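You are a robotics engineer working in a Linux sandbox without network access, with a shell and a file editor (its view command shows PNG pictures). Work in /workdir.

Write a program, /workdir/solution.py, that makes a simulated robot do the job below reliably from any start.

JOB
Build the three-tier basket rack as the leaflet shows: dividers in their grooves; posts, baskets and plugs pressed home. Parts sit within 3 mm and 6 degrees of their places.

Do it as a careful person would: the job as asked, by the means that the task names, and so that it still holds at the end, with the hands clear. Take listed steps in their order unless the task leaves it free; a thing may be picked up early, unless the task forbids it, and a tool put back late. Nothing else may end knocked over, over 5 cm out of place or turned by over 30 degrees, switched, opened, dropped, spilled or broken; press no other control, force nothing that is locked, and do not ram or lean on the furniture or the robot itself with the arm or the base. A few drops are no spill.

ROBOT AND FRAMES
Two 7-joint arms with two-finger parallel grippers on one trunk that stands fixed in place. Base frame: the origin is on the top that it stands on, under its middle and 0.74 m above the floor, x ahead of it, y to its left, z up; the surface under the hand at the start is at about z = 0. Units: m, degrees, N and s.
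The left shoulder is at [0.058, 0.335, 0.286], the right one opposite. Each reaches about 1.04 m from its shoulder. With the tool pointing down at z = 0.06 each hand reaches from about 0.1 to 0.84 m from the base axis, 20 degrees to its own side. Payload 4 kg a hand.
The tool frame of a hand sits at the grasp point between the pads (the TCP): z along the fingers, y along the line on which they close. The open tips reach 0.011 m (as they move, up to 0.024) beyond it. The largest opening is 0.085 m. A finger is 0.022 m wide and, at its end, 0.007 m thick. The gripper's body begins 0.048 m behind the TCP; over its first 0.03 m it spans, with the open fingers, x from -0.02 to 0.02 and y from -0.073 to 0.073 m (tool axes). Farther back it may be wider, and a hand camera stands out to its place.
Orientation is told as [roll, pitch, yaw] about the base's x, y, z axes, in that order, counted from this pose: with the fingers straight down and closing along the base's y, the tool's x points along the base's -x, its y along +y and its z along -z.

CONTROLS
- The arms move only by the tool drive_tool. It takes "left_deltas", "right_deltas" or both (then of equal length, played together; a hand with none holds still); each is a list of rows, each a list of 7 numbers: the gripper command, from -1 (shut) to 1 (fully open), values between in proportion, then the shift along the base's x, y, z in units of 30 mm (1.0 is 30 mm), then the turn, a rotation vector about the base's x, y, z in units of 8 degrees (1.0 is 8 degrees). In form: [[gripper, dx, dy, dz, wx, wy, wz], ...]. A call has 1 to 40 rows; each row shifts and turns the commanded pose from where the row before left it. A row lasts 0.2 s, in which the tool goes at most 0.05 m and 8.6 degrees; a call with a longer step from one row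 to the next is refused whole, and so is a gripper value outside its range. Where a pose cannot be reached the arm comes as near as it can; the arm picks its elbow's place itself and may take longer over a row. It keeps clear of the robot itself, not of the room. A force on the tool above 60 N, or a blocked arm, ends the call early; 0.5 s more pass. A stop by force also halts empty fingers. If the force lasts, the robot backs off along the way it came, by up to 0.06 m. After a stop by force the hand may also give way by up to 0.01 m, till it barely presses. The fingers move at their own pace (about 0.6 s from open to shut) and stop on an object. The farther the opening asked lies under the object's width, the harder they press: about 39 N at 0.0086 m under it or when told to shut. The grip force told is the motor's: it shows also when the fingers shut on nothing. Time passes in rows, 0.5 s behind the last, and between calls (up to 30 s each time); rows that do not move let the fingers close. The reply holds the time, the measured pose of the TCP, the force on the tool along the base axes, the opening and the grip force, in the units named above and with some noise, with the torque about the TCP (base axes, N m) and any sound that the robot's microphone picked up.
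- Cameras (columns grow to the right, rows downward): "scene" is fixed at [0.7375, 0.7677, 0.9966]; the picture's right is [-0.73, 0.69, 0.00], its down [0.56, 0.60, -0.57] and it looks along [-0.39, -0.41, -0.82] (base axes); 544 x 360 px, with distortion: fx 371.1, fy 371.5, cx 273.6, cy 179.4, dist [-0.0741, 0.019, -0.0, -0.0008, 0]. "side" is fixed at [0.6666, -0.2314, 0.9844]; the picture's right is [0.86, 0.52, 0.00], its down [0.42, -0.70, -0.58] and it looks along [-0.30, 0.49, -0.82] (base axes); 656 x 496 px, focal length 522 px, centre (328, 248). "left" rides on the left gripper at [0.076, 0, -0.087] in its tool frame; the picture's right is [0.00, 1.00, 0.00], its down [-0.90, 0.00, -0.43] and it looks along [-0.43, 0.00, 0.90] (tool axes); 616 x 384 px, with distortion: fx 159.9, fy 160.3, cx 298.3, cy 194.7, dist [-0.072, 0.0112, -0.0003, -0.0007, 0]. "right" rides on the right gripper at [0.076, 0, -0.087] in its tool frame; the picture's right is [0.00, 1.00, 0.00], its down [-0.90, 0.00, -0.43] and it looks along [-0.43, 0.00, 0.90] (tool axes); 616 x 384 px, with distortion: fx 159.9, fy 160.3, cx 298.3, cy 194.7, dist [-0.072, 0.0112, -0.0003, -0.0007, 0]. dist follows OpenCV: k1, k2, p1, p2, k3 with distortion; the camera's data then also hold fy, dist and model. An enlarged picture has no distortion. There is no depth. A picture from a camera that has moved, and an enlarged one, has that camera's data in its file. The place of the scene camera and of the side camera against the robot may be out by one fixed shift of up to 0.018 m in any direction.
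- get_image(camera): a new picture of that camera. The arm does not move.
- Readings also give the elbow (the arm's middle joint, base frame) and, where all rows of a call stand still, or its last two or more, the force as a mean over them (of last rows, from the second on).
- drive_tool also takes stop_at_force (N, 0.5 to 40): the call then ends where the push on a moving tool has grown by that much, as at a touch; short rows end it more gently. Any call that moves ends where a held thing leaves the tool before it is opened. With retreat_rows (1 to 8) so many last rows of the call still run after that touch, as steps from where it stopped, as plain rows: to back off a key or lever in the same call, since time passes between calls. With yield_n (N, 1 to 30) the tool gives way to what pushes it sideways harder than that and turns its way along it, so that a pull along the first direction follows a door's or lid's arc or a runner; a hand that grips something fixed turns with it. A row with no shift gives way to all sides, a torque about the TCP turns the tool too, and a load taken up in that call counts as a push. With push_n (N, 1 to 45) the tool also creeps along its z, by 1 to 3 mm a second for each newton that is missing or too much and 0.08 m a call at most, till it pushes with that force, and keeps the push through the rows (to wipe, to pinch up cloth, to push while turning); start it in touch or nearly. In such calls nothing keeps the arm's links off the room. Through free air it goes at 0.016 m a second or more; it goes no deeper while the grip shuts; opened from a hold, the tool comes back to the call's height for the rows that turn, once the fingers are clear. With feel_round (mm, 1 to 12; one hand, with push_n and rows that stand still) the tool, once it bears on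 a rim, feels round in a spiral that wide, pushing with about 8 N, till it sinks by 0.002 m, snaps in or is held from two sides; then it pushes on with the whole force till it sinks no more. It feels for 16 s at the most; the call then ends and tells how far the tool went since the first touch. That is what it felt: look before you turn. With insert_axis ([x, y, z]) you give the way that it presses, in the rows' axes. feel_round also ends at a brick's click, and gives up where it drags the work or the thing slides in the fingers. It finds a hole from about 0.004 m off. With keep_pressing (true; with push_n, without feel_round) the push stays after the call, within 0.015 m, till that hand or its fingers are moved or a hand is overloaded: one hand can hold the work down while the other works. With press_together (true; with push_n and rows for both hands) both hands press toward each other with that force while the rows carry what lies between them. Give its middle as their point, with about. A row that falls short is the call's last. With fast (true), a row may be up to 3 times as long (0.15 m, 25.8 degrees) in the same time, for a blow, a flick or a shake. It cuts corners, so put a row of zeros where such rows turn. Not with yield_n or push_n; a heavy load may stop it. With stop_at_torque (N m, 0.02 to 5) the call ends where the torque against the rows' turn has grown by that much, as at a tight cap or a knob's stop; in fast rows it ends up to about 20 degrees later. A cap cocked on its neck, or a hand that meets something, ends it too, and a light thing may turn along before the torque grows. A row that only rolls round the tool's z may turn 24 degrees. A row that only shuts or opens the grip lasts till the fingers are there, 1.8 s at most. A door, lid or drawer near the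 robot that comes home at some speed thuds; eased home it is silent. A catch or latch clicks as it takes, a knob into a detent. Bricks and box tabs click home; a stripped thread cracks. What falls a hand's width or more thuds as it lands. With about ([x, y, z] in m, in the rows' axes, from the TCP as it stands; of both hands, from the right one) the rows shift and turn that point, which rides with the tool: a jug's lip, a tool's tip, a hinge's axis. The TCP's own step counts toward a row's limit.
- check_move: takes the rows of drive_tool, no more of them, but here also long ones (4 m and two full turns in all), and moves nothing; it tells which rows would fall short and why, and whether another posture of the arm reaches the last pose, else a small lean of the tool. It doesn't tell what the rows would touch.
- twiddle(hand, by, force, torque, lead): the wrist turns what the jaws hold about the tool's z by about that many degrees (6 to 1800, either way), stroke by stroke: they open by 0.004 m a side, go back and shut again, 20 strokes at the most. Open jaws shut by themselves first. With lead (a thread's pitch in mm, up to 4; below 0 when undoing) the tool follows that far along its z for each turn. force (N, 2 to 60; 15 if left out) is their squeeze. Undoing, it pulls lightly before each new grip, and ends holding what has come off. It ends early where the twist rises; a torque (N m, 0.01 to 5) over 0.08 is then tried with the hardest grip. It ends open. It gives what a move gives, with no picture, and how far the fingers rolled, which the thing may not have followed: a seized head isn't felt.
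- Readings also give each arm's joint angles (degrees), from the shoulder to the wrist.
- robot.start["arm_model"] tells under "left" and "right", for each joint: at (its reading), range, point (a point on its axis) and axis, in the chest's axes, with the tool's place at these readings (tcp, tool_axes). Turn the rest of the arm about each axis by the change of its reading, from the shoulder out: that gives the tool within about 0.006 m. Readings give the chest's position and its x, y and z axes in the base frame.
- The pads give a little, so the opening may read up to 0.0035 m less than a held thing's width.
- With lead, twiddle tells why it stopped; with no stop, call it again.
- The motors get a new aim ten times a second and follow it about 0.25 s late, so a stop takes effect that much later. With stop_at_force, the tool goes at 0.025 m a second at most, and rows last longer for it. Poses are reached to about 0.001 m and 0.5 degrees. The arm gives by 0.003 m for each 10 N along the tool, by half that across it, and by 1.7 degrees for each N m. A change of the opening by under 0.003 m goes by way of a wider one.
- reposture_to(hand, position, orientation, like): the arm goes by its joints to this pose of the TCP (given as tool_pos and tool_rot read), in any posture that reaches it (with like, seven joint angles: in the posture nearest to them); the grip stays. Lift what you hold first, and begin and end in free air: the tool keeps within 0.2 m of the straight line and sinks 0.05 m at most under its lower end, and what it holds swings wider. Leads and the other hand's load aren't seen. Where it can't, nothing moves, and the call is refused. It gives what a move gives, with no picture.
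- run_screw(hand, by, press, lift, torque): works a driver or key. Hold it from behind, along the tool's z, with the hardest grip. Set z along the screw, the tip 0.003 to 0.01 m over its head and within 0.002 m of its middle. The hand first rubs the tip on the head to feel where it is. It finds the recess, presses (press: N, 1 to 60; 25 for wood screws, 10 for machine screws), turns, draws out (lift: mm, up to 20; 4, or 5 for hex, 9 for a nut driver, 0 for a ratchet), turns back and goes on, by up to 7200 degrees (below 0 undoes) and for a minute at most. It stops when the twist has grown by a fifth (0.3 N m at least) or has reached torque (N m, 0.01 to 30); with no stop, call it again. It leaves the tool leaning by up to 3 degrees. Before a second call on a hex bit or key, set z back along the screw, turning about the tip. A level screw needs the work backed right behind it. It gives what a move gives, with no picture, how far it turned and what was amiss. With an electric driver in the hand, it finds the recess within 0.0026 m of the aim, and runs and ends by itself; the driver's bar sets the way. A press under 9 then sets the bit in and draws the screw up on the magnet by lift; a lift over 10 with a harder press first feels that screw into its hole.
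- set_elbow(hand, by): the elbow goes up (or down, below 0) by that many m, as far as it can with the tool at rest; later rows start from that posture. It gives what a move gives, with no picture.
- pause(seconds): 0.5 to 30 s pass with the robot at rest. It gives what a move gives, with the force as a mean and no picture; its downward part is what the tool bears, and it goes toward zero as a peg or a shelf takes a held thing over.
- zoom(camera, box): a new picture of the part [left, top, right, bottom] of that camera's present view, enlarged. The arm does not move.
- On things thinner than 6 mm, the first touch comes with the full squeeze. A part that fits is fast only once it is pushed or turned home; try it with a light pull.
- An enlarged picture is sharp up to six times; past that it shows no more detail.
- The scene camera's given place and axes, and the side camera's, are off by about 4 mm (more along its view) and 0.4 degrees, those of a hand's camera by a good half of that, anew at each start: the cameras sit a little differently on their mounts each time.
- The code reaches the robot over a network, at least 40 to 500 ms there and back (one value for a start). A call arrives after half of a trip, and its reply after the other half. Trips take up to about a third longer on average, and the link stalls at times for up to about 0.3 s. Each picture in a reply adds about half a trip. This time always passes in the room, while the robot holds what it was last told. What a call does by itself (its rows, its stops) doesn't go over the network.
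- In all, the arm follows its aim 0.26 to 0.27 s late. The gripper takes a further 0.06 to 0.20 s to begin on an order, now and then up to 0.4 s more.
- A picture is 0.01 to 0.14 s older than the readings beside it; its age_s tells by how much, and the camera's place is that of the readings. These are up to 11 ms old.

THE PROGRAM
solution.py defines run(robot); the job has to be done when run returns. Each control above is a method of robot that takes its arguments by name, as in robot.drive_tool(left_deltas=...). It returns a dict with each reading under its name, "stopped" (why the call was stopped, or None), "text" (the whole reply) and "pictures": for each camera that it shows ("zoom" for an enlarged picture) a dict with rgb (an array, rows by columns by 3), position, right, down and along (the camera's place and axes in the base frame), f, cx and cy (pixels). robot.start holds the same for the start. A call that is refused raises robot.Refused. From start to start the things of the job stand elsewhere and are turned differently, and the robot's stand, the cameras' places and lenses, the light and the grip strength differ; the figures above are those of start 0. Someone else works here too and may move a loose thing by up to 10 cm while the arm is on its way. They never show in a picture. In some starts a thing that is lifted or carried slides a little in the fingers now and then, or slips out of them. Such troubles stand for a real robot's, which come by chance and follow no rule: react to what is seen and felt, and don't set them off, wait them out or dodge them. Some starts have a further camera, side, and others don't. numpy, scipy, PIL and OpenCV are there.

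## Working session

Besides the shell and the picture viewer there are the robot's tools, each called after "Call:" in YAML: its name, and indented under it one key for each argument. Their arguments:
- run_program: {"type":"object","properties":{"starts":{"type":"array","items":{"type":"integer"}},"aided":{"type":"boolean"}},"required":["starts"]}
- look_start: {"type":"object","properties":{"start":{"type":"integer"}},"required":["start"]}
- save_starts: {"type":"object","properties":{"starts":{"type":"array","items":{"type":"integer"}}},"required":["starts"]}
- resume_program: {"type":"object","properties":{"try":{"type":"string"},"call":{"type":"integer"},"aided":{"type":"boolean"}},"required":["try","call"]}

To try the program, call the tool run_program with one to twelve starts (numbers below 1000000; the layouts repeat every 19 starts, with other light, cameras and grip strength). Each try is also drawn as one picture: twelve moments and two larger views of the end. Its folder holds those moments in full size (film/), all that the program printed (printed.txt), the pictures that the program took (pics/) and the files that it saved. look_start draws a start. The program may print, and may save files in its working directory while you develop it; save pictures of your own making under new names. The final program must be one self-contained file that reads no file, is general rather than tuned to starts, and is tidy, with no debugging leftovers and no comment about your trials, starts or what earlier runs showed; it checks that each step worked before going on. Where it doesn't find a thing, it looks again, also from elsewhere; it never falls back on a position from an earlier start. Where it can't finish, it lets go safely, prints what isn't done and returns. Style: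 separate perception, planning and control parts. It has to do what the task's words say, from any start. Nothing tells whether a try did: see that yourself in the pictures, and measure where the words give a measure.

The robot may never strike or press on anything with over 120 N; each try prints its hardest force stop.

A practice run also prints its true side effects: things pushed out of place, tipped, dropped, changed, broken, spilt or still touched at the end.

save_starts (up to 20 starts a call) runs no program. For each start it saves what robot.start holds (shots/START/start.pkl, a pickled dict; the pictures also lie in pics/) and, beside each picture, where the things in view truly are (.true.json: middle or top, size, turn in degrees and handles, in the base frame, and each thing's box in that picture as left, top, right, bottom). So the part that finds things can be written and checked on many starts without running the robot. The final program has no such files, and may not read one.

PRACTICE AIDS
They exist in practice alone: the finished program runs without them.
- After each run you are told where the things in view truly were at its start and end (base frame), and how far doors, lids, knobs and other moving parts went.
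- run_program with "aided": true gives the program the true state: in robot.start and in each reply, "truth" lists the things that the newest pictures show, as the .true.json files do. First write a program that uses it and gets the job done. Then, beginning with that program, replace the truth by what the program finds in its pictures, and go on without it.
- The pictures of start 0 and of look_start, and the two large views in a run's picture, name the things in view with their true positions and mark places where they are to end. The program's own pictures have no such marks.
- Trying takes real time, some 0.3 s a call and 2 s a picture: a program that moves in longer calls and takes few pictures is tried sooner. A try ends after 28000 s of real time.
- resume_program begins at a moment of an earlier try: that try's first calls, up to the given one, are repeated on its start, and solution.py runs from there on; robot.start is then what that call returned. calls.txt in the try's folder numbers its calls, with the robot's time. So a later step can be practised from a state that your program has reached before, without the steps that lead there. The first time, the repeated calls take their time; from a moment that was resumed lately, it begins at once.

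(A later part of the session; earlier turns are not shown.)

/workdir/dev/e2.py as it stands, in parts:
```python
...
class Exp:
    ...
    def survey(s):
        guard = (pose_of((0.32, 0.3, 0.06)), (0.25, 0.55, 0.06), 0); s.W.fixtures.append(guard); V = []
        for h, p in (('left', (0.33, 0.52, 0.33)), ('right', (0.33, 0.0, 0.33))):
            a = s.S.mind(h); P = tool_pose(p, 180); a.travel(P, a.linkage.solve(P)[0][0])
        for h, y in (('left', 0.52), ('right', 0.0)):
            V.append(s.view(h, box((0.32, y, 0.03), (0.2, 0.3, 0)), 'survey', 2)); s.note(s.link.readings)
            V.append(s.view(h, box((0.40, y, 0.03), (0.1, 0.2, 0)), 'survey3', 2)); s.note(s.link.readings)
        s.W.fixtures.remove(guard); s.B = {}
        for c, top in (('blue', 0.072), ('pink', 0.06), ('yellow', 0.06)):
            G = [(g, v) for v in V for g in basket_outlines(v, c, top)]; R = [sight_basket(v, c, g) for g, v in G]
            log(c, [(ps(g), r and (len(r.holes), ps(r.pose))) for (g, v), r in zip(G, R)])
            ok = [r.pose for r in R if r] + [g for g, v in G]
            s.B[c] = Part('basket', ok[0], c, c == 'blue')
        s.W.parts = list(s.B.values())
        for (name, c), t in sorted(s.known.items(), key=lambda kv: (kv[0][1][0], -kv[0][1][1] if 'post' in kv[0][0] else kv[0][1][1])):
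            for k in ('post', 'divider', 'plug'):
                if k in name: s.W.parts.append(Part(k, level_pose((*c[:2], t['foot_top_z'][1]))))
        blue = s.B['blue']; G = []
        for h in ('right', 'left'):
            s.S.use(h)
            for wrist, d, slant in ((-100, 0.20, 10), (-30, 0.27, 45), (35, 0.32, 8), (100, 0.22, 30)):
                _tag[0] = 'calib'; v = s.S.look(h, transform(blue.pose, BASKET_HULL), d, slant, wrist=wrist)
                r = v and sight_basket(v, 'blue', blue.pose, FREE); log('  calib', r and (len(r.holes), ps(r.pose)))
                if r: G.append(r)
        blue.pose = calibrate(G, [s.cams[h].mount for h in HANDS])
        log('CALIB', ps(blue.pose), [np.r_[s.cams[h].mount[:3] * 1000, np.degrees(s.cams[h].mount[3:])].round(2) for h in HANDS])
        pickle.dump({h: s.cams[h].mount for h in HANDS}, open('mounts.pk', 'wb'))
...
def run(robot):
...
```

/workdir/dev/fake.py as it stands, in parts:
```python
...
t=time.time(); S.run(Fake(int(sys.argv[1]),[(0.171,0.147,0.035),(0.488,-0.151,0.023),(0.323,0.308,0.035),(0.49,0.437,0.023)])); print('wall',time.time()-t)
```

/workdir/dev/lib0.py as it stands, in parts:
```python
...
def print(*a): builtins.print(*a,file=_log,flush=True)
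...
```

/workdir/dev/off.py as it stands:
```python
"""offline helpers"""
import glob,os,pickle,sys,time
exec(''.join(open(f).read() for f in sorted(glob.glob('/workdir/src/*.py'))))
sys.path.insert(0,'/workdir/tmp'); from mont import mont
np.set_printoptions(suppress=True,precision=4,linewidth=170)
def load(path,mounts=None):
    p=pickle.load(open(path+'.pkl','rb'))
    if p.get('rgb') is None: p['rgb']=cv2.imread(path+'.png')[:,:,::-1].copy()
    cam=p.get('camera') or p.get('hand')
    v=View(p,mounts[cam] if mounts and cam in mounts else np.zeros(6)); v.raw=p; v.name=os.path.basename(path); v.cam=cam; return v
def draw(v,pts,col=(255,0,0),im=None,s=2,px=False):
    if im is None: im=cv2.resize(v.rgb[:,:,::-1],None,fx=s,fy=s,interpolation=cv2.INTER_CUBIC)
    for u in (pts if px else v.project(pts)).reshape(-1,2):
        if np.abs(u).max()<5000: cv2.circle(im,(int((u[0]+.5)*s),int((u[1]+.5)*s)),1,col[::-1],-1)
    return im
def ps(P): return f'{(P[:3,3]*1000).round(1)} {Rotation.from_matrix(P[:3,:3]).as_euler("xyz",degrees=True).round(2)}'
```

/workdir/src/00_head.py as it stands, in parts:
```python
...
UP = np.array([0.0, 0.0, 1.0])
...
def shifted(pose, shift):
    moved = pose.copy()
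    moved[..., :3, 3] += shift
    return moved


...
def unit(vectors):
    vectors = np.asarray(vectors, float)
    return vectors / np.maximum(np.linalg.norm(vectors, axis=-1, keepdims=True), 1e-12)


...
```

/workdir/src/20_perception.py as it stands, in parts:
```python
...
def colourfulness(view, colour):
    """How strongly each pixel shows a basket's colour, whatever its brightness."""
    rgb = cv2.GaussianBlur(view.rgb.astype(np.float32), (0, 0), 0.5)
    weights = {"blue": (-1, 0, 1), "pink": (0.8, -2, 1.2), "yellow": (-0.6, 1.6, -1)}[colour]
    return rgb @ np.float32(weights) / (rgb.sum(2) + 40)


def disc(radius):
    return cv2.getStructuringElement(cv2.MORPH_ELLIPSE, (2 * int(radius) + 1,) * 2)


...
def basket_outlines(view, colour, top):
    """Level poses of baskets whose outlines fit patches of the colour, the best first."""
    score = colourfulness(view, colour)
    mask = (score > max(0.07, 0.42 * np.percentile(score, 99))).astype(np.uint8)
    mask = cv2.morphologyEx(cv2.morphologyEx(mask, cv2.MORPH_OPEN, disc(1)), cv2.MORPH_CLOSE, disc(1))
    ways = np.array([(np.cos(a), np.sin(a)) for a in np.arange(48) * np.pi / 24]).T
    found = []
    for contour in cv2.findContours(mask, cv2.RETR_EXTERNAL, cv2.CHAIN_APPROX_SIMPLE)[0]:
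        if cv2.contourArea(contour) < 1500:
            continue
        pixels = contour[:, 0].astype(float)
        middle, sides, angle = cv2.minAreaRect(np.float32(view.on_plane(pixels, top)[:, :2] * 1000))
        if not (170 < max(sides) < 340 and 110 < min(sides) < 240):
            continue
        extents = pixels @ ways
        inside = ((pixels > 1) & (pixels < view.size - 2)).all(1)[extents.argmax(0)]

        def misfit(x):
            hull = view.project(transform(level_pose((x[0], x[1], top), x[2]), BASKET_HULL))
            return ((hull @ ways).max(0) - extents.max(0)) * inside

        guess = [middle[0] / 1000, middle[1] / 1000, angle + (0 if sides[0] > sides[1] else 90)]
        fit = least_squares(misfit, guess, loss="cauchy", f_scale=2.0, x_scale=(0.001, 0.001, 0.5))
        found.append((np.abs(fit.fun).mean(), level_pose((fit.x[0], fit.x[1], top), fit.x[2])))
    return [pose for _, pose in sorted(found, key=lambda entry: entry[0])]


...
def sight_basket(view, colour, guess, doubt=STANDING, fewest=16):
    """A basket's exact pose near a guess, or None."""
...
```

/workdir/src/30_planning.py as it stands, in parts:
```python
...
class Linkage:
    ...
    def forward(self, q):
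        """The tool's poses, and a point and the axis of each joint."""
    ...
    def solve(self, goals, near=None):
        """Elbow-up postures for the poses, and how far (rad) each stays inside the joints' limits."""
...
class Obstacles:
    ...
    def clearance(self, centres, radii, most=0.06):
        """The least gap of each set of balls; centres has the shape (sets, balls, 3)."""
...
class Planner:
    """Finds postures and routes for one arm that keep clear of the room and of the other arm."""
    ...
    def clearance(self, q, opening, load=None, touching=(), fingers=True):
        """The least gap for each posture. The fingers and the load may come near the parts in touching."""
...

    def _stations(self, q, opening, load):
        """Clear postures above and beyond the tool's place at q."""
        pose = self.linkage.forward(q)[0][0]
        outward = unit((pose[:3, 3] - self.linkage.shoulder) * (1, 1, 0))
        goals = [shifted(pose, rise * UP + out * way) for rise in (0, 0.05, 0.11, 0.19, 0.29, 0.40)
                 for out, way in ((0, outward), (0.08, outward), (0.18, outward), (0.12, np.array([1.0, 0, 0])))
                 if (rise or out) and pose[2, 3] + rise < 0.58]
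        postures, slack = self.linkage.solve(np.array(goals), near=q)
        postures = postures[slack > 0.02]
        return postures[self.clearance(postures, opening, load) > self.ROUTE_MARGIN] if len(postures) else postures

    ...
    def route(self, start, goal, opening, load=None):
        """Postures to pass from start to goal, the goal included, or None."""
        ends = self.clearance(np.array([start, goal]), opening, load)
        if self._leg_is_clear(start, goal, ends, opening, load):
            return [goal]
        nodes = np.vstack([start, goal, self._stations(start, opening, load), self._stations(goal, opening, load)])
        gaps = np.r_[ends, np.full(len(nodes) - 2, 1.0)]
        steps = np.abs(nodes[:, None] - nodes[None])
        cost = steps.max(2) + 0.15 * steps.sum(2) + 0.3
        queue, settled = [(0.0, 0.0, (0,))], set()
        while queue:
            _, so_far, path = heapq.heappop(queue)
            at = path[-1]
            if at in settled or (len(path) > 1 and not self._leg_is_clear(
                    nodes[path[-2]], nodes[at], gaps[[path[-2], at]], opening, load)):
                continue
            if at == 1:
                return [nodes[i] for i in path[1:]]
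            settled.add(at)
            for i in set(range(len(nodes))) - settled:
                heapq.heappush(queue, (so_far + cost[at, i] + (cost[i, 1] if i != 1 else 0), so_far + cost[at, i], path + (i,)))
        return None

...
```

```bash
cd /workdir && sed -i 's/s.W.fixtures.remove(guard)/s.W.fixtures.pop()/' dev/e2.py && cat dev/fake.py && cat > tmp/t1.py <<'E'
exec(open('/workdir/dev/off.py').read())
for n in (0,1,2,4,6,8,9,10,11,12,13,14):
    V=[load(f'/workdir/runs/012_start{n}/c000{i}') for i in (3,4,5,6)]
    out=[]
    for c,top in (('blue',0.072),('pink',0.06),('yellow',0.06)):
        t0=time.time()
        G=[(g,v) for v in V for g in basket_outlines(v,c,top)]; R=[sight_basket(v,c,g) for g,v in G]
        T=[t for v in V for t in v.raw['readings']['truth'] if c in t['name']]
        print(n,c,[(v.name[-1],ps(g),r and (len(r.holes),ps(r.pose))) for (g,v),r in zip(G,R)], T and (T[0]['centre'],T[0]['yaw']), round(time.time()-t0,1))
E
python tmp/t1.py | cut -c1-330
```

```text
"""dry run of solution.py with an ideal robot (no physics, no pictures)"""
import sys,os,pickle,numpy as np,time,importlib.util
os.makedirs('/workdir/tmp/fake',exist_ok=True); os.chdir('/workdir/tmp/fake')
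sp=importlib.util.spec_from_file_location('sol','/workdir/solution.py'); S=importlib.util.module_from_spec(sp); sys.modules['sol']=S; sp.loader.exec_module(S)
class Fake:
    class Refused(Exception): pass
    def __init__(s,n,plugs):
        s.start=pickle.load(open(f'/workdir/shots/{n}/start.pkl','rb')); s.r=dict(s.start); s.r['text']=''; s.L={h:S.Linkage(s.start,h) for h in S.HANDS}; s.plugs=plugs
        s.q={h:np.radians(s.start[h+'_joint angles']) for h in S.HANDS}
    def out(s,h):
        P=s.L[h].forward(s.q[h])[0][0]
        s.r[h+'_tool_pos']=P[:3,3].round(4).tolist(); s.r[h+'_tool_rot']=S.Rotation.from_matrix(P[:3,:3]@S.FINGERS_DOWN).as_euler('xyz',degrees=True).round(1).tolist(); s.r[h+'_joint angles']=np.degrees(s.q[h]).round(1).tolist()
        return dict(s.r,pictures={})
    def reposture_to(s,hand,position,orientation,like):
        s.r['t']+=0.5+0.052*np.abs(np.array(like)-np.degrees(s.q[hand])).max(); s.q[hand]=np.radians(like); return s.out(hand)
    def drive_tool(s,left_deltas=None,right_deltas=None,**kw):
        h='left' if left_deltas else 'right'; rows=np.array(left_deltas or right_deltas); P=s.L[h].forward(s.q[h])[0][0]
        P[:3,3]+=rows[:,1:4].sum(0)*0.03; s.q[h]=s.L[h].solve(P,near=s.q[h])[0][0]; s.r['t']+=0.2*len(rows)+0.6
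        s.r[h+'_grip_width']=float(np.interp(rows[-1,0],S.Arm.COMMANDS,S.Arm.OPENINGS)); return s.out(h)
    def zoom(s,camera,box): return dict(s.r,pictures={},truth=[dict(name='plug',centre=list(p),yaw=0,tilt=0,foot_top_z=[0,p[2]]) for p in s.plugs])
    def get_image(s,camera): return s.zoom(camera,0)
t=time.time(); S.run(Fake(int(sys.argv[1]),[(0.171,0.147,0.035),(0.488,-0.151,0.023),(0.323,0.308,0.035),(0.49,0.437,0.023)])); print('wall',time.time()-t)
0 blue [('3', '[219.2 302.3  72. ] [ 0.    0.   90.08]', (56, '[219.3 299.5  69.1] [ 0.   -0.01 90.13]')), ('5', '[220.8 302.5  72. ] [ 0.    0.   89.29]', (61, '[215.5 298.2  68.3] [ 0.    0.   90.27]'))] [] 0.4
0 pink [('3', '[221.4 318.3  60. ] [ 0.    0.   77.71]', None), ('5', '[189.2 -36.   60. ] [ 0.    0.   68.16]', (110, '[191.2 -35.1  56.7] [ 0.   -0.   68.33]'))] ([0.192, -0.032, 0.036], 68.0) 0.3
0 yellow [] ([0.218, 0.605, 0.036], 90.0) 0.1
1 blue [('3', '[221.4 308.2  72. ] [ 0.    0.   88.82]', (74, '[219.  302.3  67.4] [ 0.   -0.01 89.97]')), ('5', '[217.2 308.6  72. ] [ 0.    0.   90.22]', (91, '[214.9 303.3  72.1] [ 0.01 -0.   90.16]'))] [] 0.3
1 pink [('5', '[136.5  14.4  60. ] [ 0.    0.   91.78]', (79, '[138.   14.3  60.7] [ 0.    0.01 91.58]'))] ([0.14, 0.013, 0.036], -89.0) 0.2
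1 yellow [('3', '[219.4 636.1  60. ] [ 0.   0.  91.5]', (110, '[220.1 636.2  55.3] [-0.    0.   90.62]'))] ([0.219, 0.633, 0.036], -89.0) 0.2
2 blue [('3', '[209.7 296.7  72. ] [ 0.    0.   90.46]', (61, '[213.8 299.7  72. ] [ 0.01 -0.   89.88]')), ('5', '[220.2 300.4  72. ] [ 0.    0.   90.04]', (64, '[214.7 298.2  64.8] [ 0.01  0.01 89.76]'))] [] 0.4
2 pink [('3', '[214.  319.1  60. ] [ 0.    0.   77.86]', None), ('5', '[176.2 -41.7  60. ] [ 0.    0.   71.61]', (107, '[176.6 -41.   53.8] [ 0.   -0.   72.11]'))] ([0.181, -0.038, 0.036], -108.0) 0.3
2 yellow [('3', '[214.3 605.9  60. ] [ 0.    0.   89.77]', (109, '[214.7 605.6  58.9] [ 0.01  0.   89.86]'))] ([0.218, 0.605, 0.036], 90.0) 0.2
4 blue [('3', '[215.2 296.8  72. ] [ 0.    0.   90.76]', (83, '[220.3 301.4  75.4] [ 0.   -0.   89.85]')), ('5', '[225.2 309.8  72. ] [ 0.    0.   88.38]', (81, '[216.4 302.9  68.2] [ 0.    0.01 90.13]'))] [] 0.4
4 pink [('5', '[ 215.6 -119.    60. ] [  0.     0.   106.74]', (99, '[ 216.8 -118.6   56.4] [  0.    -0.   106.61]'))] ([0.218, -0.12, 0.036], 107.0) 0.2
4 yellow [('3', '[220.6 607.2  60. ] [ 0.    0.   89.31]', (110, '[220.7 607.3  61.5] [ 0.    0.   89.92]'))] ([0.218, 0.605, 0.036], 90.0) 0.2
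6 blue [('3', '[219.  303.7  72. ] [ 0.    0.   88.67]', (91, '[217.2 299.5  69.9] [ 0.   -0.   89.89]')), ('5', '[227.2 310.6  72. ] [ 0.    0.   88.34]', (78, '[221.8 300.3  71.5] [-0.    0.   89.86]'))] [] 0.4
6 pink [('5', '[208.4 -28.7  60. ] [ 0.    0.   74.99]', (113, '[210.8 -26.6  58.3] [ 0.   -0.   75.56]'))] ([0.208, -0.026, 0.036], 76.0) 0.2
6 yellow [('3', '[217.9 605.3  60. ] [ 0.    0.   89.82]', (110, '[217.5 605.4  55.8] [ 0.    0.   89.91]'))] ([0.218, 0.605, 0.036], 90.0) 0.2
8 blue [('3', '[213.1 297.9  72. ] [ 0.    0.   90.69]', (74, '[218.  300.9  72.5] [ 0.   -0.   89.84]')), ('5', '[217.5 307.1  72. ] [ 0.    0.   89.67]', (69, '[217.8 298.7  75.7] [ 0.01  0.   89.81]'))] [] 0.4
8 pink [('5', '[190.7 -71.1  60. ] [0.   0.   0.96]', (110, '[192.6 -69.5  63.1] [-0.   -0.    0.86]'))] ([0.194, -0.067, 0.036], 1.0) 0.2
8 yellow [('3', '[218.  606.6  60. ] [ 0.    0.   89.67]', (113, '[218.2 606.5  58. ] [ 0.    0.   89.88]'))] ([0.218, 0.605, 0.036], 90.0) 0.2
9 blue [('3', '[210.8 296.3  72. ] [ 0.    0.   90.76]', (76, '[215.4 299.4  72.9] [ 0.01 -0.   90.09]')), ('5', '[221.1 311.4  72. ] [ 0.    0.   89.49]', (77, '[217.5 304.2  69.5] [ 0.    0.01 89.95]'))] [] 0.4
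9 pink [('5', '[227.3 -44.7  60. ] [ 0.    0.   95.01]', (114, '[228.5 -43.7  58.5] [-0.    0.   94.89]'))] ([0.229, -0.046, 0.036], 95.0) 0.2
9 yellow [('3', '[214.2 606.1  60. ] [ 0.    0.   89.75]', (111, '[215.2 605.6  61.2] [ 0.01 -0.   90.12]'))] ([0.218, 0.605, 0.036], 90.0) 0.2
10 blue [('3', '[214.2 295.   72. ] [ 0.    0.   90.77]', (67, '[218.9 298.3  73.4] [ 0.   -0.   89.92]')), ('5', '[226.  316.5  72. ] [ 0.    0.   89.92]', (74, '[218.3 305.3  70.4] [ 0.01  0.01 90.14]'))] [] 0.4
10 pink [('3', '[147.8 260.9  60. ] [  0.     0.   119.11]', None), ('5', '[190.8   4.9  60. ] [  0.     0.   117.06]', (109, '[192.3   4.7  57.4] [  0.     0.   116.94]'))] ([0.192, 0.0, 0.036], 117.0) 0.3
10 yellow [('3', '[218.1 604.1  60. ] [ 0.    0.   89.83]', (113, '[218.5 604.   58.8] [ 0.  0. 90.]'))] ([0.218, 0.605, 0.036], 90.0) 0.3
11 blue [('3', '[211.2 295.4  72. ] [ 0.    0.   89.95]', (56, '[215.7 299.2  69.6] [ 0.   -0.01 89.91]')), ('5', '[217.6 310.3  72. ] [ 0.    0.   90.04]', (83, '[215.  305.1  71.8] [ 0.01  0.   90.15]'))] [] 0.5
11 pink [('5', '[184.9  26.1  60. ] [ 0.    0.   65.08]', (107, '[186.6  25.3  59.3] [ 0.   -0.   64.91]'))] ([0.189, 0.021, 0.036], -115.0) 0.2
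11 yellow [('3', '[216.1 604.6  60. ] [ 0.    0.   90.53]', (106, '[215.1 604.5  54.2] [ 0.    0.   89.94]'))] ([0.218, 0.605, 0.036], 90.0) 0.2
12 blue [('3', '[264.2 302.9  72. ] [ 0.    0.   90.52]', (79, '[267.  303.6  71.9] [ 0.   -0.01 89.7 ]')), ('5', '[267.3 308.2  72. ] [ 0.   0.  90.2]', (85, '[270.7 302.   73.7] [ 0.    0.01 89.98]'))] [] 0.5
12 pink [('5', '[205.4  10.8  60. ] [  0.     0.   101.34]', (89, '[206.   10.9  59.3] [ -0.     0.   101.52]'))] ([0.205, 0.009, 0.036], -78.0) 0.2
12 yellow [('3', '[267.3 609.3  60. ] [ 0.  0. 90.]', (109, '[267.1 609.   56.1] [ 0.    0.   89.83]'))] ([0.268, 0.605, 0.036], 90.0) 0.3
13 blue [('3', '[213.3 295.6  72. ] [ 0.    0.   90.65]', (71, '[217.6 299.6  75.6] [ 0.01  0.   89.9 ]')), ('5', '[227.3 309.3  72. ] [ 0.    0.   88.03]', (83, '[217.8 303.2  67.5] [ 0.01  0.01 89.88]'))] [] 0.4
13 pink [('5', '[180.9 -22.4  60. ] [ 0.    0.   79.14]', (111, '[182.4 -22.   58.5] [ 0.    0.   79.02]'))] ([0.182, -0.023, 0.036], 79.0) 0.2
13 yellow [('3', '[217.4 605.1  60. ] [ 0.    0.   89.39]', (110, '[217.7 605.4  61.7] [ 0.01  0.   89.92]'))] ([0.218, 0.605, 0.036], 90.0) 0.2
14 blue [('3', '[212.5 295.9  72. ] [ 0.    0.   90.82]', (79, '[217.5 299.1  72.7] [ 0.   -0.   90.01]')), ('5', '[223.1 307.4  72. ] [ 0.    0.   88.78]', (86, '[215.6 300.5  68.9] [ 0.01  0.01 90.13]'))] [] 0.3
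14 pink [('5', '[188.9 -25.4  60. ] [ 0.    0.   56.78]', (108, '[191.4 -24.8  56.8] [ 0.   -0.   57.35]'))] ([0.193, -0.024, 0.036], -123.0) 0.2
14 yellow [('3', '[217.6 604.4  60. ] [ 0.    0.   89.74]', (107, '[217.1 604.7  57.9] [ 0.    0.   89.96]'))] ([0.218, 0.605, 0.036], 90.0) 0.2
```

```bash
cd /workdir && cat > tmp/t2.py <<'E'
exec(open('/workdir/dev/off.py').read())
ims=[]
for n in (0,1):
    v=load(f'/workdir/runs/012_start{n}/c0003')
    ims.append(v.rgb[:,:,::-1])
    s=colourfulness(v,'yellow'); print(np.percentile(s,[50,90,99]))
    ims.append(cv2.cvtColor(np.clip(128+s*500,0,255).astype(np.uint8),cv2.COLOR_GRAY2BGR))
cv2.imwrite('/workdir/tmp/m.png',np.vstack([np.hstack(ims[:2]),np.hstack(ims[2:])]))
E
python tmp/t2.py
```

```text
[0.0023 0.0515 0.203 ]
[0.0098 0.0454 0.1789]
```

View /workdir/tmp/m.png

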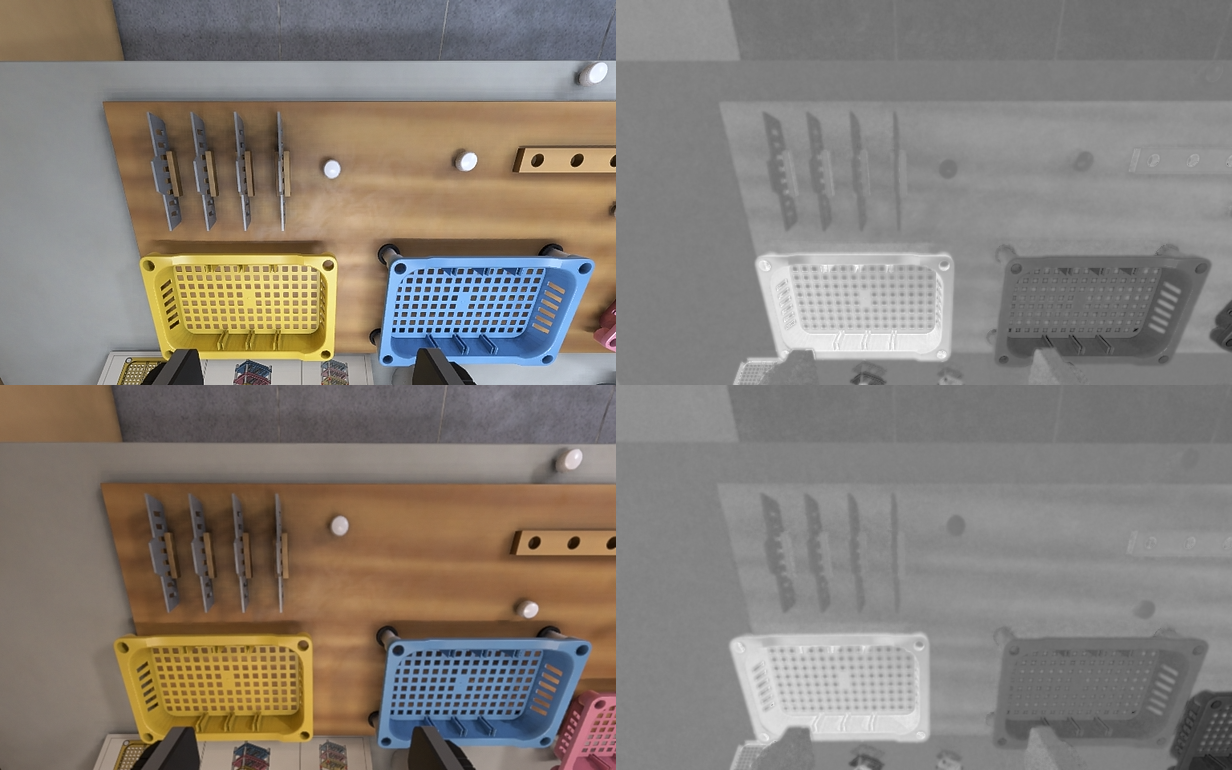

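```bash
cd /workdir && python - <<'E'
p='src/20_perception.py'; s=open(p).read()
old=s[s.index('    score = colourfulness(view, colour)\n    mask = (score > max(0.07'):s.index('        if cv2.contourArea(contour) < 1500:')]
new='''    score = colourfulness(view, colour)
    contours = []
    for share, neck in ((0.42, 1), (0.65, 2)):
        mask = (score > max(0.07, share * np.percentile(score, 99))).astype(np.uint8)
        mask = cv2.morphologyEx(cv2.morphologyEx(mask, cv2.MORPH_CLOSE, disc(1)), cv2.MORPH_OPEN, disc(neck))
        contours += cv2.findContours(mask, cv2.RETR_EXTERNAL, cv2.CHAIN_APPROX_SIMPLE)[0]
    ways = np.array([(np.cos(a), np.sin(a)) for a in np.arange(48) * np.pi / 24]).T
    found = []
    for contour in contours:
'''
open(p,'w').write(s.replace(old,new))
E
python tmp/t1.py | awk '{print substr($0,1,150)}' | grep -E "^(0|1|10) "
cat > dev/fake2.py <<'E'
"""dry run with stored survey pictures, then repeats of them"""
import sys
src=open('/workdir/dev/fake.py').read(); src=src[:src.index('t=time.time(); S.run')]; exec(src)
import cv2
n=int(sys.argv[1])
def pic(i):
    p=pickle.load(open(f'/workdir/runs/012_start{n}/c000{i}.pkl','rb')); p['rgb']=cv2.imread(f'/workdir/runs/012_start{n}/c000{i}.png')[:,:,::-1].copy(); return p
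class F2(Fake):
    k=0
    def zoom(s,camera,box):
        s.k+=1; p=pic(2+s.k if s.k<=4 else (3 if camera=='left' else 5)); return dict(s.r,pictures={'zoom':p},truth=pic(3)['readings']['truth']+pic(5)['readings']['truth'])
t=time.time(); S.run(F2(n,[])); print('wall',time.time()-t)
E
dev/build dev/e2.py && python dev/fake2.py 1 && grep -v "^#" tmp/fake/log.txt | cut -c1-160 | tail -30
```

```text
0 blue [('3', '[219. 302.  72.] [ 0.    0.   90.09]', (57, '[219.5 299.6  69.4] [ 0.   -0.01 90.1 ]')), ('3', '[223.4 306.2  72. ] [ 0.    0.   87.67]
0 pink [('3', '[221.4 318.3  60. ] [ 0.    0.   77.72]', None), ('3', '[221.6 319.   60. ] [ 0.    0.   77.84]', None), ('5', '[189.2 -36.   60. ] [ 0
0 yellow [('3', '[218.6 606.   60. ] [ 0.    0.   90.45]', (112, '[219.  605.6  56.7] [ 0.    0.   90.18]')), ('3', '[218.5 604.3  60. ] [ 0.    0.   
1 blue [('3', '[221.4 308.2  72. ] [ 0.    0.   88.82]', (74, '[219.  302.3  67.4] [ 0.   -0.01 89.97]')), ('3', '[223.7 311.4  72. ] [ 0.    0.   87.
1 pink [('5', '[134.5  14.6  60. ] [ 0.    0.   91.65]', (79, '[138.   14.3  60.6] [ 0.    0.01 91.58]')), ('5', '[136.5  14.4  60. ] [ 0.    0.   91.
1 yellow [('3', '[219.4 636.1  60. ] [ 0.   0.  91.5]', (110, '[220.1 636.2  55.3] [-0.    0.   90.62]')), ('3', '[214.4 638.7  60. ] [ 0.    0.   89.
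10 blue [('3', '[214.2 295.   72. ] [ 0.    0.   90.77]', (67, '[218.9 298.3  73.4] [ 0.   -0.   89.92]')), ('3', '[220.4 300.6  72. ] [ 0.    0.   88
10 pink [('3', '[147.9 260.9  60. ] [  0.     0.   119.08]', None), ('5', '[190.8   4.9  60. ] [  0.     0.   117.06]', (109, '[192.3   4.7  57.4] [  
10 yellow [('3', '[219.3 603.1  60. ] [ 0.    0.   90.41]', (113, '[218.5 604.   58.8] [ 0.    0.01 90.  ]')), ('3', '[218.1 604.1  60. ] [ 0.    0.  
1094 solution.py
wall 23.39908790588379
   above [-0.  0. -4.]
  AFTER None
=== PRESS [0.1535 0.412  0.1751] left
   above [-0.  0. -4.]
   above [-0.  0. -4.]
=== PRESS [0.2855 0.4118 0.1751] left
   above [ 0.  0. -4.]
   above [ 0.  0. -4.]
=== PRESS [0.1531 0.192  0.1751] left
   above [-0.  0. -4.]
   above [-0.  0. -4.]
=== PRESS [0.2851 0.1918 0.175 ] left
   above [-0.  0. -4.]
   above [-0.  0. -4.]
=== PLAN plug [ 0.35  -0.189  0.023] -> [0.2855 0.4118 0.1881] left 0.83
  EXPECT plug [ 350.  -189.    61.5] [  0.   0. 135.]
Traceback (most recent call last):
  File "/workdir/solution.py", line 1092, in run
    for k in np.argsort(-transform(B['pink'].pose, SOCKETS)[:, 0])[:2]: e.plug(B['pink'], k)
                                                                        ~~~~~~^^^^^^^^^^^^^^
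  File "/workdir/solution.py", line 1079, in plug
    a, T = s.fetch(part, basket, [pose_of(SOCKETS[k] + (0, 0, PLUG_DOME))], [basket] + s.posts_below(basket))
           ~~~~~~~^^^^^^^^^^^^^^^^^^^^^^^^^^^^^^^^^^^^^^^^^^^^^^^^^^^^^^^^^^^^^^^^^^^^^^^^^^^^^^^^^^^^^^^^^^^
  File "/workdir/solution.py", line 1012, in fetch
    a.travel(shifted(T.seat @ T.hold.pose, H * UP), T.seat_posture)
    ~~~~~~~~^^^^^^^^^^^^^^^^^^^^^^^^^^^^^^^^^^^^^^^^^^^^^^^^^^^^^^^
  File "/workdir/solution.py", line 804, in travel
    raise Trouble(f"the {self.hand} arm has no clear route")
sol.Trouble: the left arm has no clear route
```

```bash
cd /workdir && grep -n "PLAN plug" -A14 tmp/fake/log.txt | cut -c1-200; grep "reposture\|repos" tmp/fake/log.txt | tail -3 | cut -c1-200; cat > tmp/t3.py <<'E'
import sys; sys.argv=['x','1']
src=open('/workdir/dev/fake2.py').read(); src=src[:src.index('t=time.time(); S.run(F2')]; exec(src)
orig=S.Planner.route
def route(self,start,goal,opening,load=None):
    r=orig(self,start,goal,opening,load)
    if r is None:
        print('start',np.degrees(start).round(),'goal',np.degrees(goal).round(),'ends',self.clearance(np.array([start,goal]),opening,load))
        A=self._stations(start,opening,load);B=self._stations(goal,opening,load); print(len(A),len(B))
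        print(self.linkage.forward(A)[0][:,:3,3].round(3)); print(self.linkage.forward(B)[0][:,:3,3].round(3))
        pickle.dump((start,goal),open('/workdir/tmp/rt.pk','wb'))
    return r
S.Planner.route=route
S.run(F2(n,[]))
E
python tmp/t3.py
```

```text
239:=== PLAN plug [ 0.35  -0.189  0.023] -> [0.2855 0.4118 0.1881] left 0.83
240-#165 t=255.0 l drive g=0.00 d=[0. 0. 0.] n=1 {} -> [0.2851, 0.1918, 0.23] [0.0, 0.0, 180.0] F[-0.1, 0.7, -0.1] T[0.01, -0.01, -0.04] w=0.042 
241-#166 t=256.9 l repos err=[-0. -0. -0.] dq=0.0 -> [0.3158, 0.1734, 0.3724] [0.0, -0.0, -179.9] F[-0.1, 0.7, -0.1] T[0.01, -0.01, -0.04] w=0.042 
242-#167 t=258.9 l repos err=[-0. -0.  0.] dq=0.0 -> [0.2852, 0.1919, 0.5201] [0.0, -0.0, -179.9] F[-0.1, 0.7, -0.1] T[0.01, -0.01, -0.04] w=0.042 
243-#168 t=261.2 l repos err=[-0.  0. -0.] dq=0.0 -> [0.3991, -0.0156, 0.3293] [0.1, 5.2, 158.7] F[-0.1, 0.7, -0.1] T[0.01, -0.01, -0.04] w=0.042 
244-#169 t=263.6 l repos err=[ 0. -0. -0.] dq=0.0 -> [0.3471, -0.1861, 0.0856] [-0.0, 10.0, 135.0] F[-0.1, 0.7, -0.1] T[0.01, -0.01, -0.04] w=0.042 
245-#170 zoom {'camera': 'left', 'box': [228, 155, 370, 244]} hover_plug
246-#171 t=266.8 l drive g=0.00 d=[  0.   0. -50.] n=13 {'stop_at_force': 6} -> [0.3471, -0.1861, 0.0356] [-0.0, 10.0, 135.0] F[-0.1, 0.7, -0.1] T[0.01, -0.01, -0.04] w=0.042 
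247-#172 zoom {'camera': 'left', 'box': [225, 173, 375, 267]} down_plug
248-#173 t=267.6 l drive g=-1.00 d=[0. 0. 0.] n=1 {} -> [0.3471, -0.1861, 0.0356] [-0.0, 10.0, 135.0] F[-0.1, 0.7, -0.1] T[0.01, -0.01, -0.04] w=0.0 
249-#174 t=269.6 l drive g=-1.00 d=[ 0.  0. 50.] n=7 {} -> [0.3471, -0.1861, 0.0856] [-0.0, 10.0, 135.0] F[-0.1, 0.7, -0.1] T[0.01, -0.01, -0.04] w=0.0 
250-  EXPECT plug [ 350.  -189.    61.5] [  0.   0. 135.]
251-#175 zoom {'camera': 'left', 'box': [249, 188, 352, 252]} lifted_plug
252-Traceback (most recent call last):
253-  File "/workdir/solution.py", line 1092, in run
#167 t=258.9 l repos err=[-0. -0.  0.] dq=0.0 -> [0.2852, 0.1919, 0.5201] [0.0, -0.0, -179.9] F[-0.1, 0.7, -0.1] T[0.01, -0.01, -0.04] w=0.042 
#168 t=261.2 l repos err=[-0.  0. -0.] dq=0.0 -> [0.3991, -0.0156, 0.3293] [0.1, 5.2, 158.7] F[-0.1, 0.7, -0.1] T[0.01, -0.01, -0.04] w=0.042 
#169 t=263.6 l repos err=[ 0. -0. -0.] dq=0.0 -> [0.3471, -0.1861, 0.0856] [-0.0, 10.0, 135.0] F[-0.1, 0.7, -0.1] T[0.01, -0.01, -0.04] w=0.042 
start [ 62.  44.   0.  84.   4.  42. -20.] goal [ -6.  -7.   0. 125.  11.  61. -89.] ends [0.0284 0.04  ]
4 17
[[ 0.467 -0.185  0.085]
 [ 0.467 -0.185  0.135]
 [ 0.467 -0.185  0.195]
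 [ 0.467 -0.185  0.275]]
[[0.362 0.432 0.251]
 [0.457 0.463 0.251]
 [0.405 0.408 0.251]
 [0.285 0.408 0.301]
 [0.362 0.432 0.301]
 [0.457 0.463 0.301]
 [0.405 0.408 0.301]
 [0.285 0.408 0.361]
 [0.362 0.432 0.361]
 [0.457 0.463 0.361]
 [0.405 0.408 0.361]
 [0.285 0.408 0.441]
 [0.362 0.432 0.441]
 [0.457 0.463 0.441]
 [0.405 0.408 0.441]
 [0.285 0.408 0.541]
 [0.362 0.432 0.541]]
```

```bash
cd /workdir && python - <<'E'
p='src/30_planning.py'; s=open(p).read()
old=s[s.index('    def _stations(self'):s.index('        postures, slack = self.linkage.solve(np.array(goals), near=q)')]
new='''    def _stations(self, q, opening, load, sideways):
        """Clear postures above, beyond and beside the tool's place at q."""
        pose = self.linkage.forward(q)[0][0]
        outward = unit((pose[:3, 3] - self.linkage.shoulder) * (1, 1, 0))
        shifts = [0 * outward, 0.08 * outward, 0.18 * outward, (0.12, 0, 0)] + [by * np.cross(UP, outward) for by in sideways]
        goals = [shifted(pose, rise * UP + shift) for rise in (0, 0.05, 0.11, 0.19, 0.29, 0.40) for shift in shifts
                 if (rise or np.any(shift)) and pose[2, 3] + rise < 0.58]
'''
s=s.replace(old,new)
old=s[s.index('        nodes = np.vstack([start, goal, self._stations'):s.index('        gaps = np.r_[ends')]
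new='''        for sideways in ((), (-0.2, -0.08, 0.08, 0.2)):
            stations = [self._stations(q, opening, load, sideways) for q in (start, goal)]
            route = self._search(np.vstack([start, goal, *stations]), ends, opening, load)
            if route:
                return route
        return None

    def _search(self, nodes, ends, opening, load):
        """The cheapest clear way through the postures, from the first to the second."""
'''
s=s.replace(old,new)
open(p,'w').write(s)
E
dev/build dev/e2.py && python dev/fake2.py 1 && grep -v "^#" tmp/fake/log.txt | cut -c1-160 | tail -8
```

```text
1102 solution.py
wall 28.863101720809937
   above seat mm [ 0.  0. -4.]
   above seat mm [ 0.  0. -4.]
=== PLAN plug [0.417 0.482 0.035] -> [0.2851 0.1918 0.188 ] left 0.0
  EXPECT plug [417.  482.   73.5] [  0.   0. -45.]
  RECV pink None
  EXPECT plug [285.1 191.8 226.5] [   0.     0.  -150.1]
   above seat mm [-0.  0. -4.]
   above seat mm [-0.  0. -4.]
```

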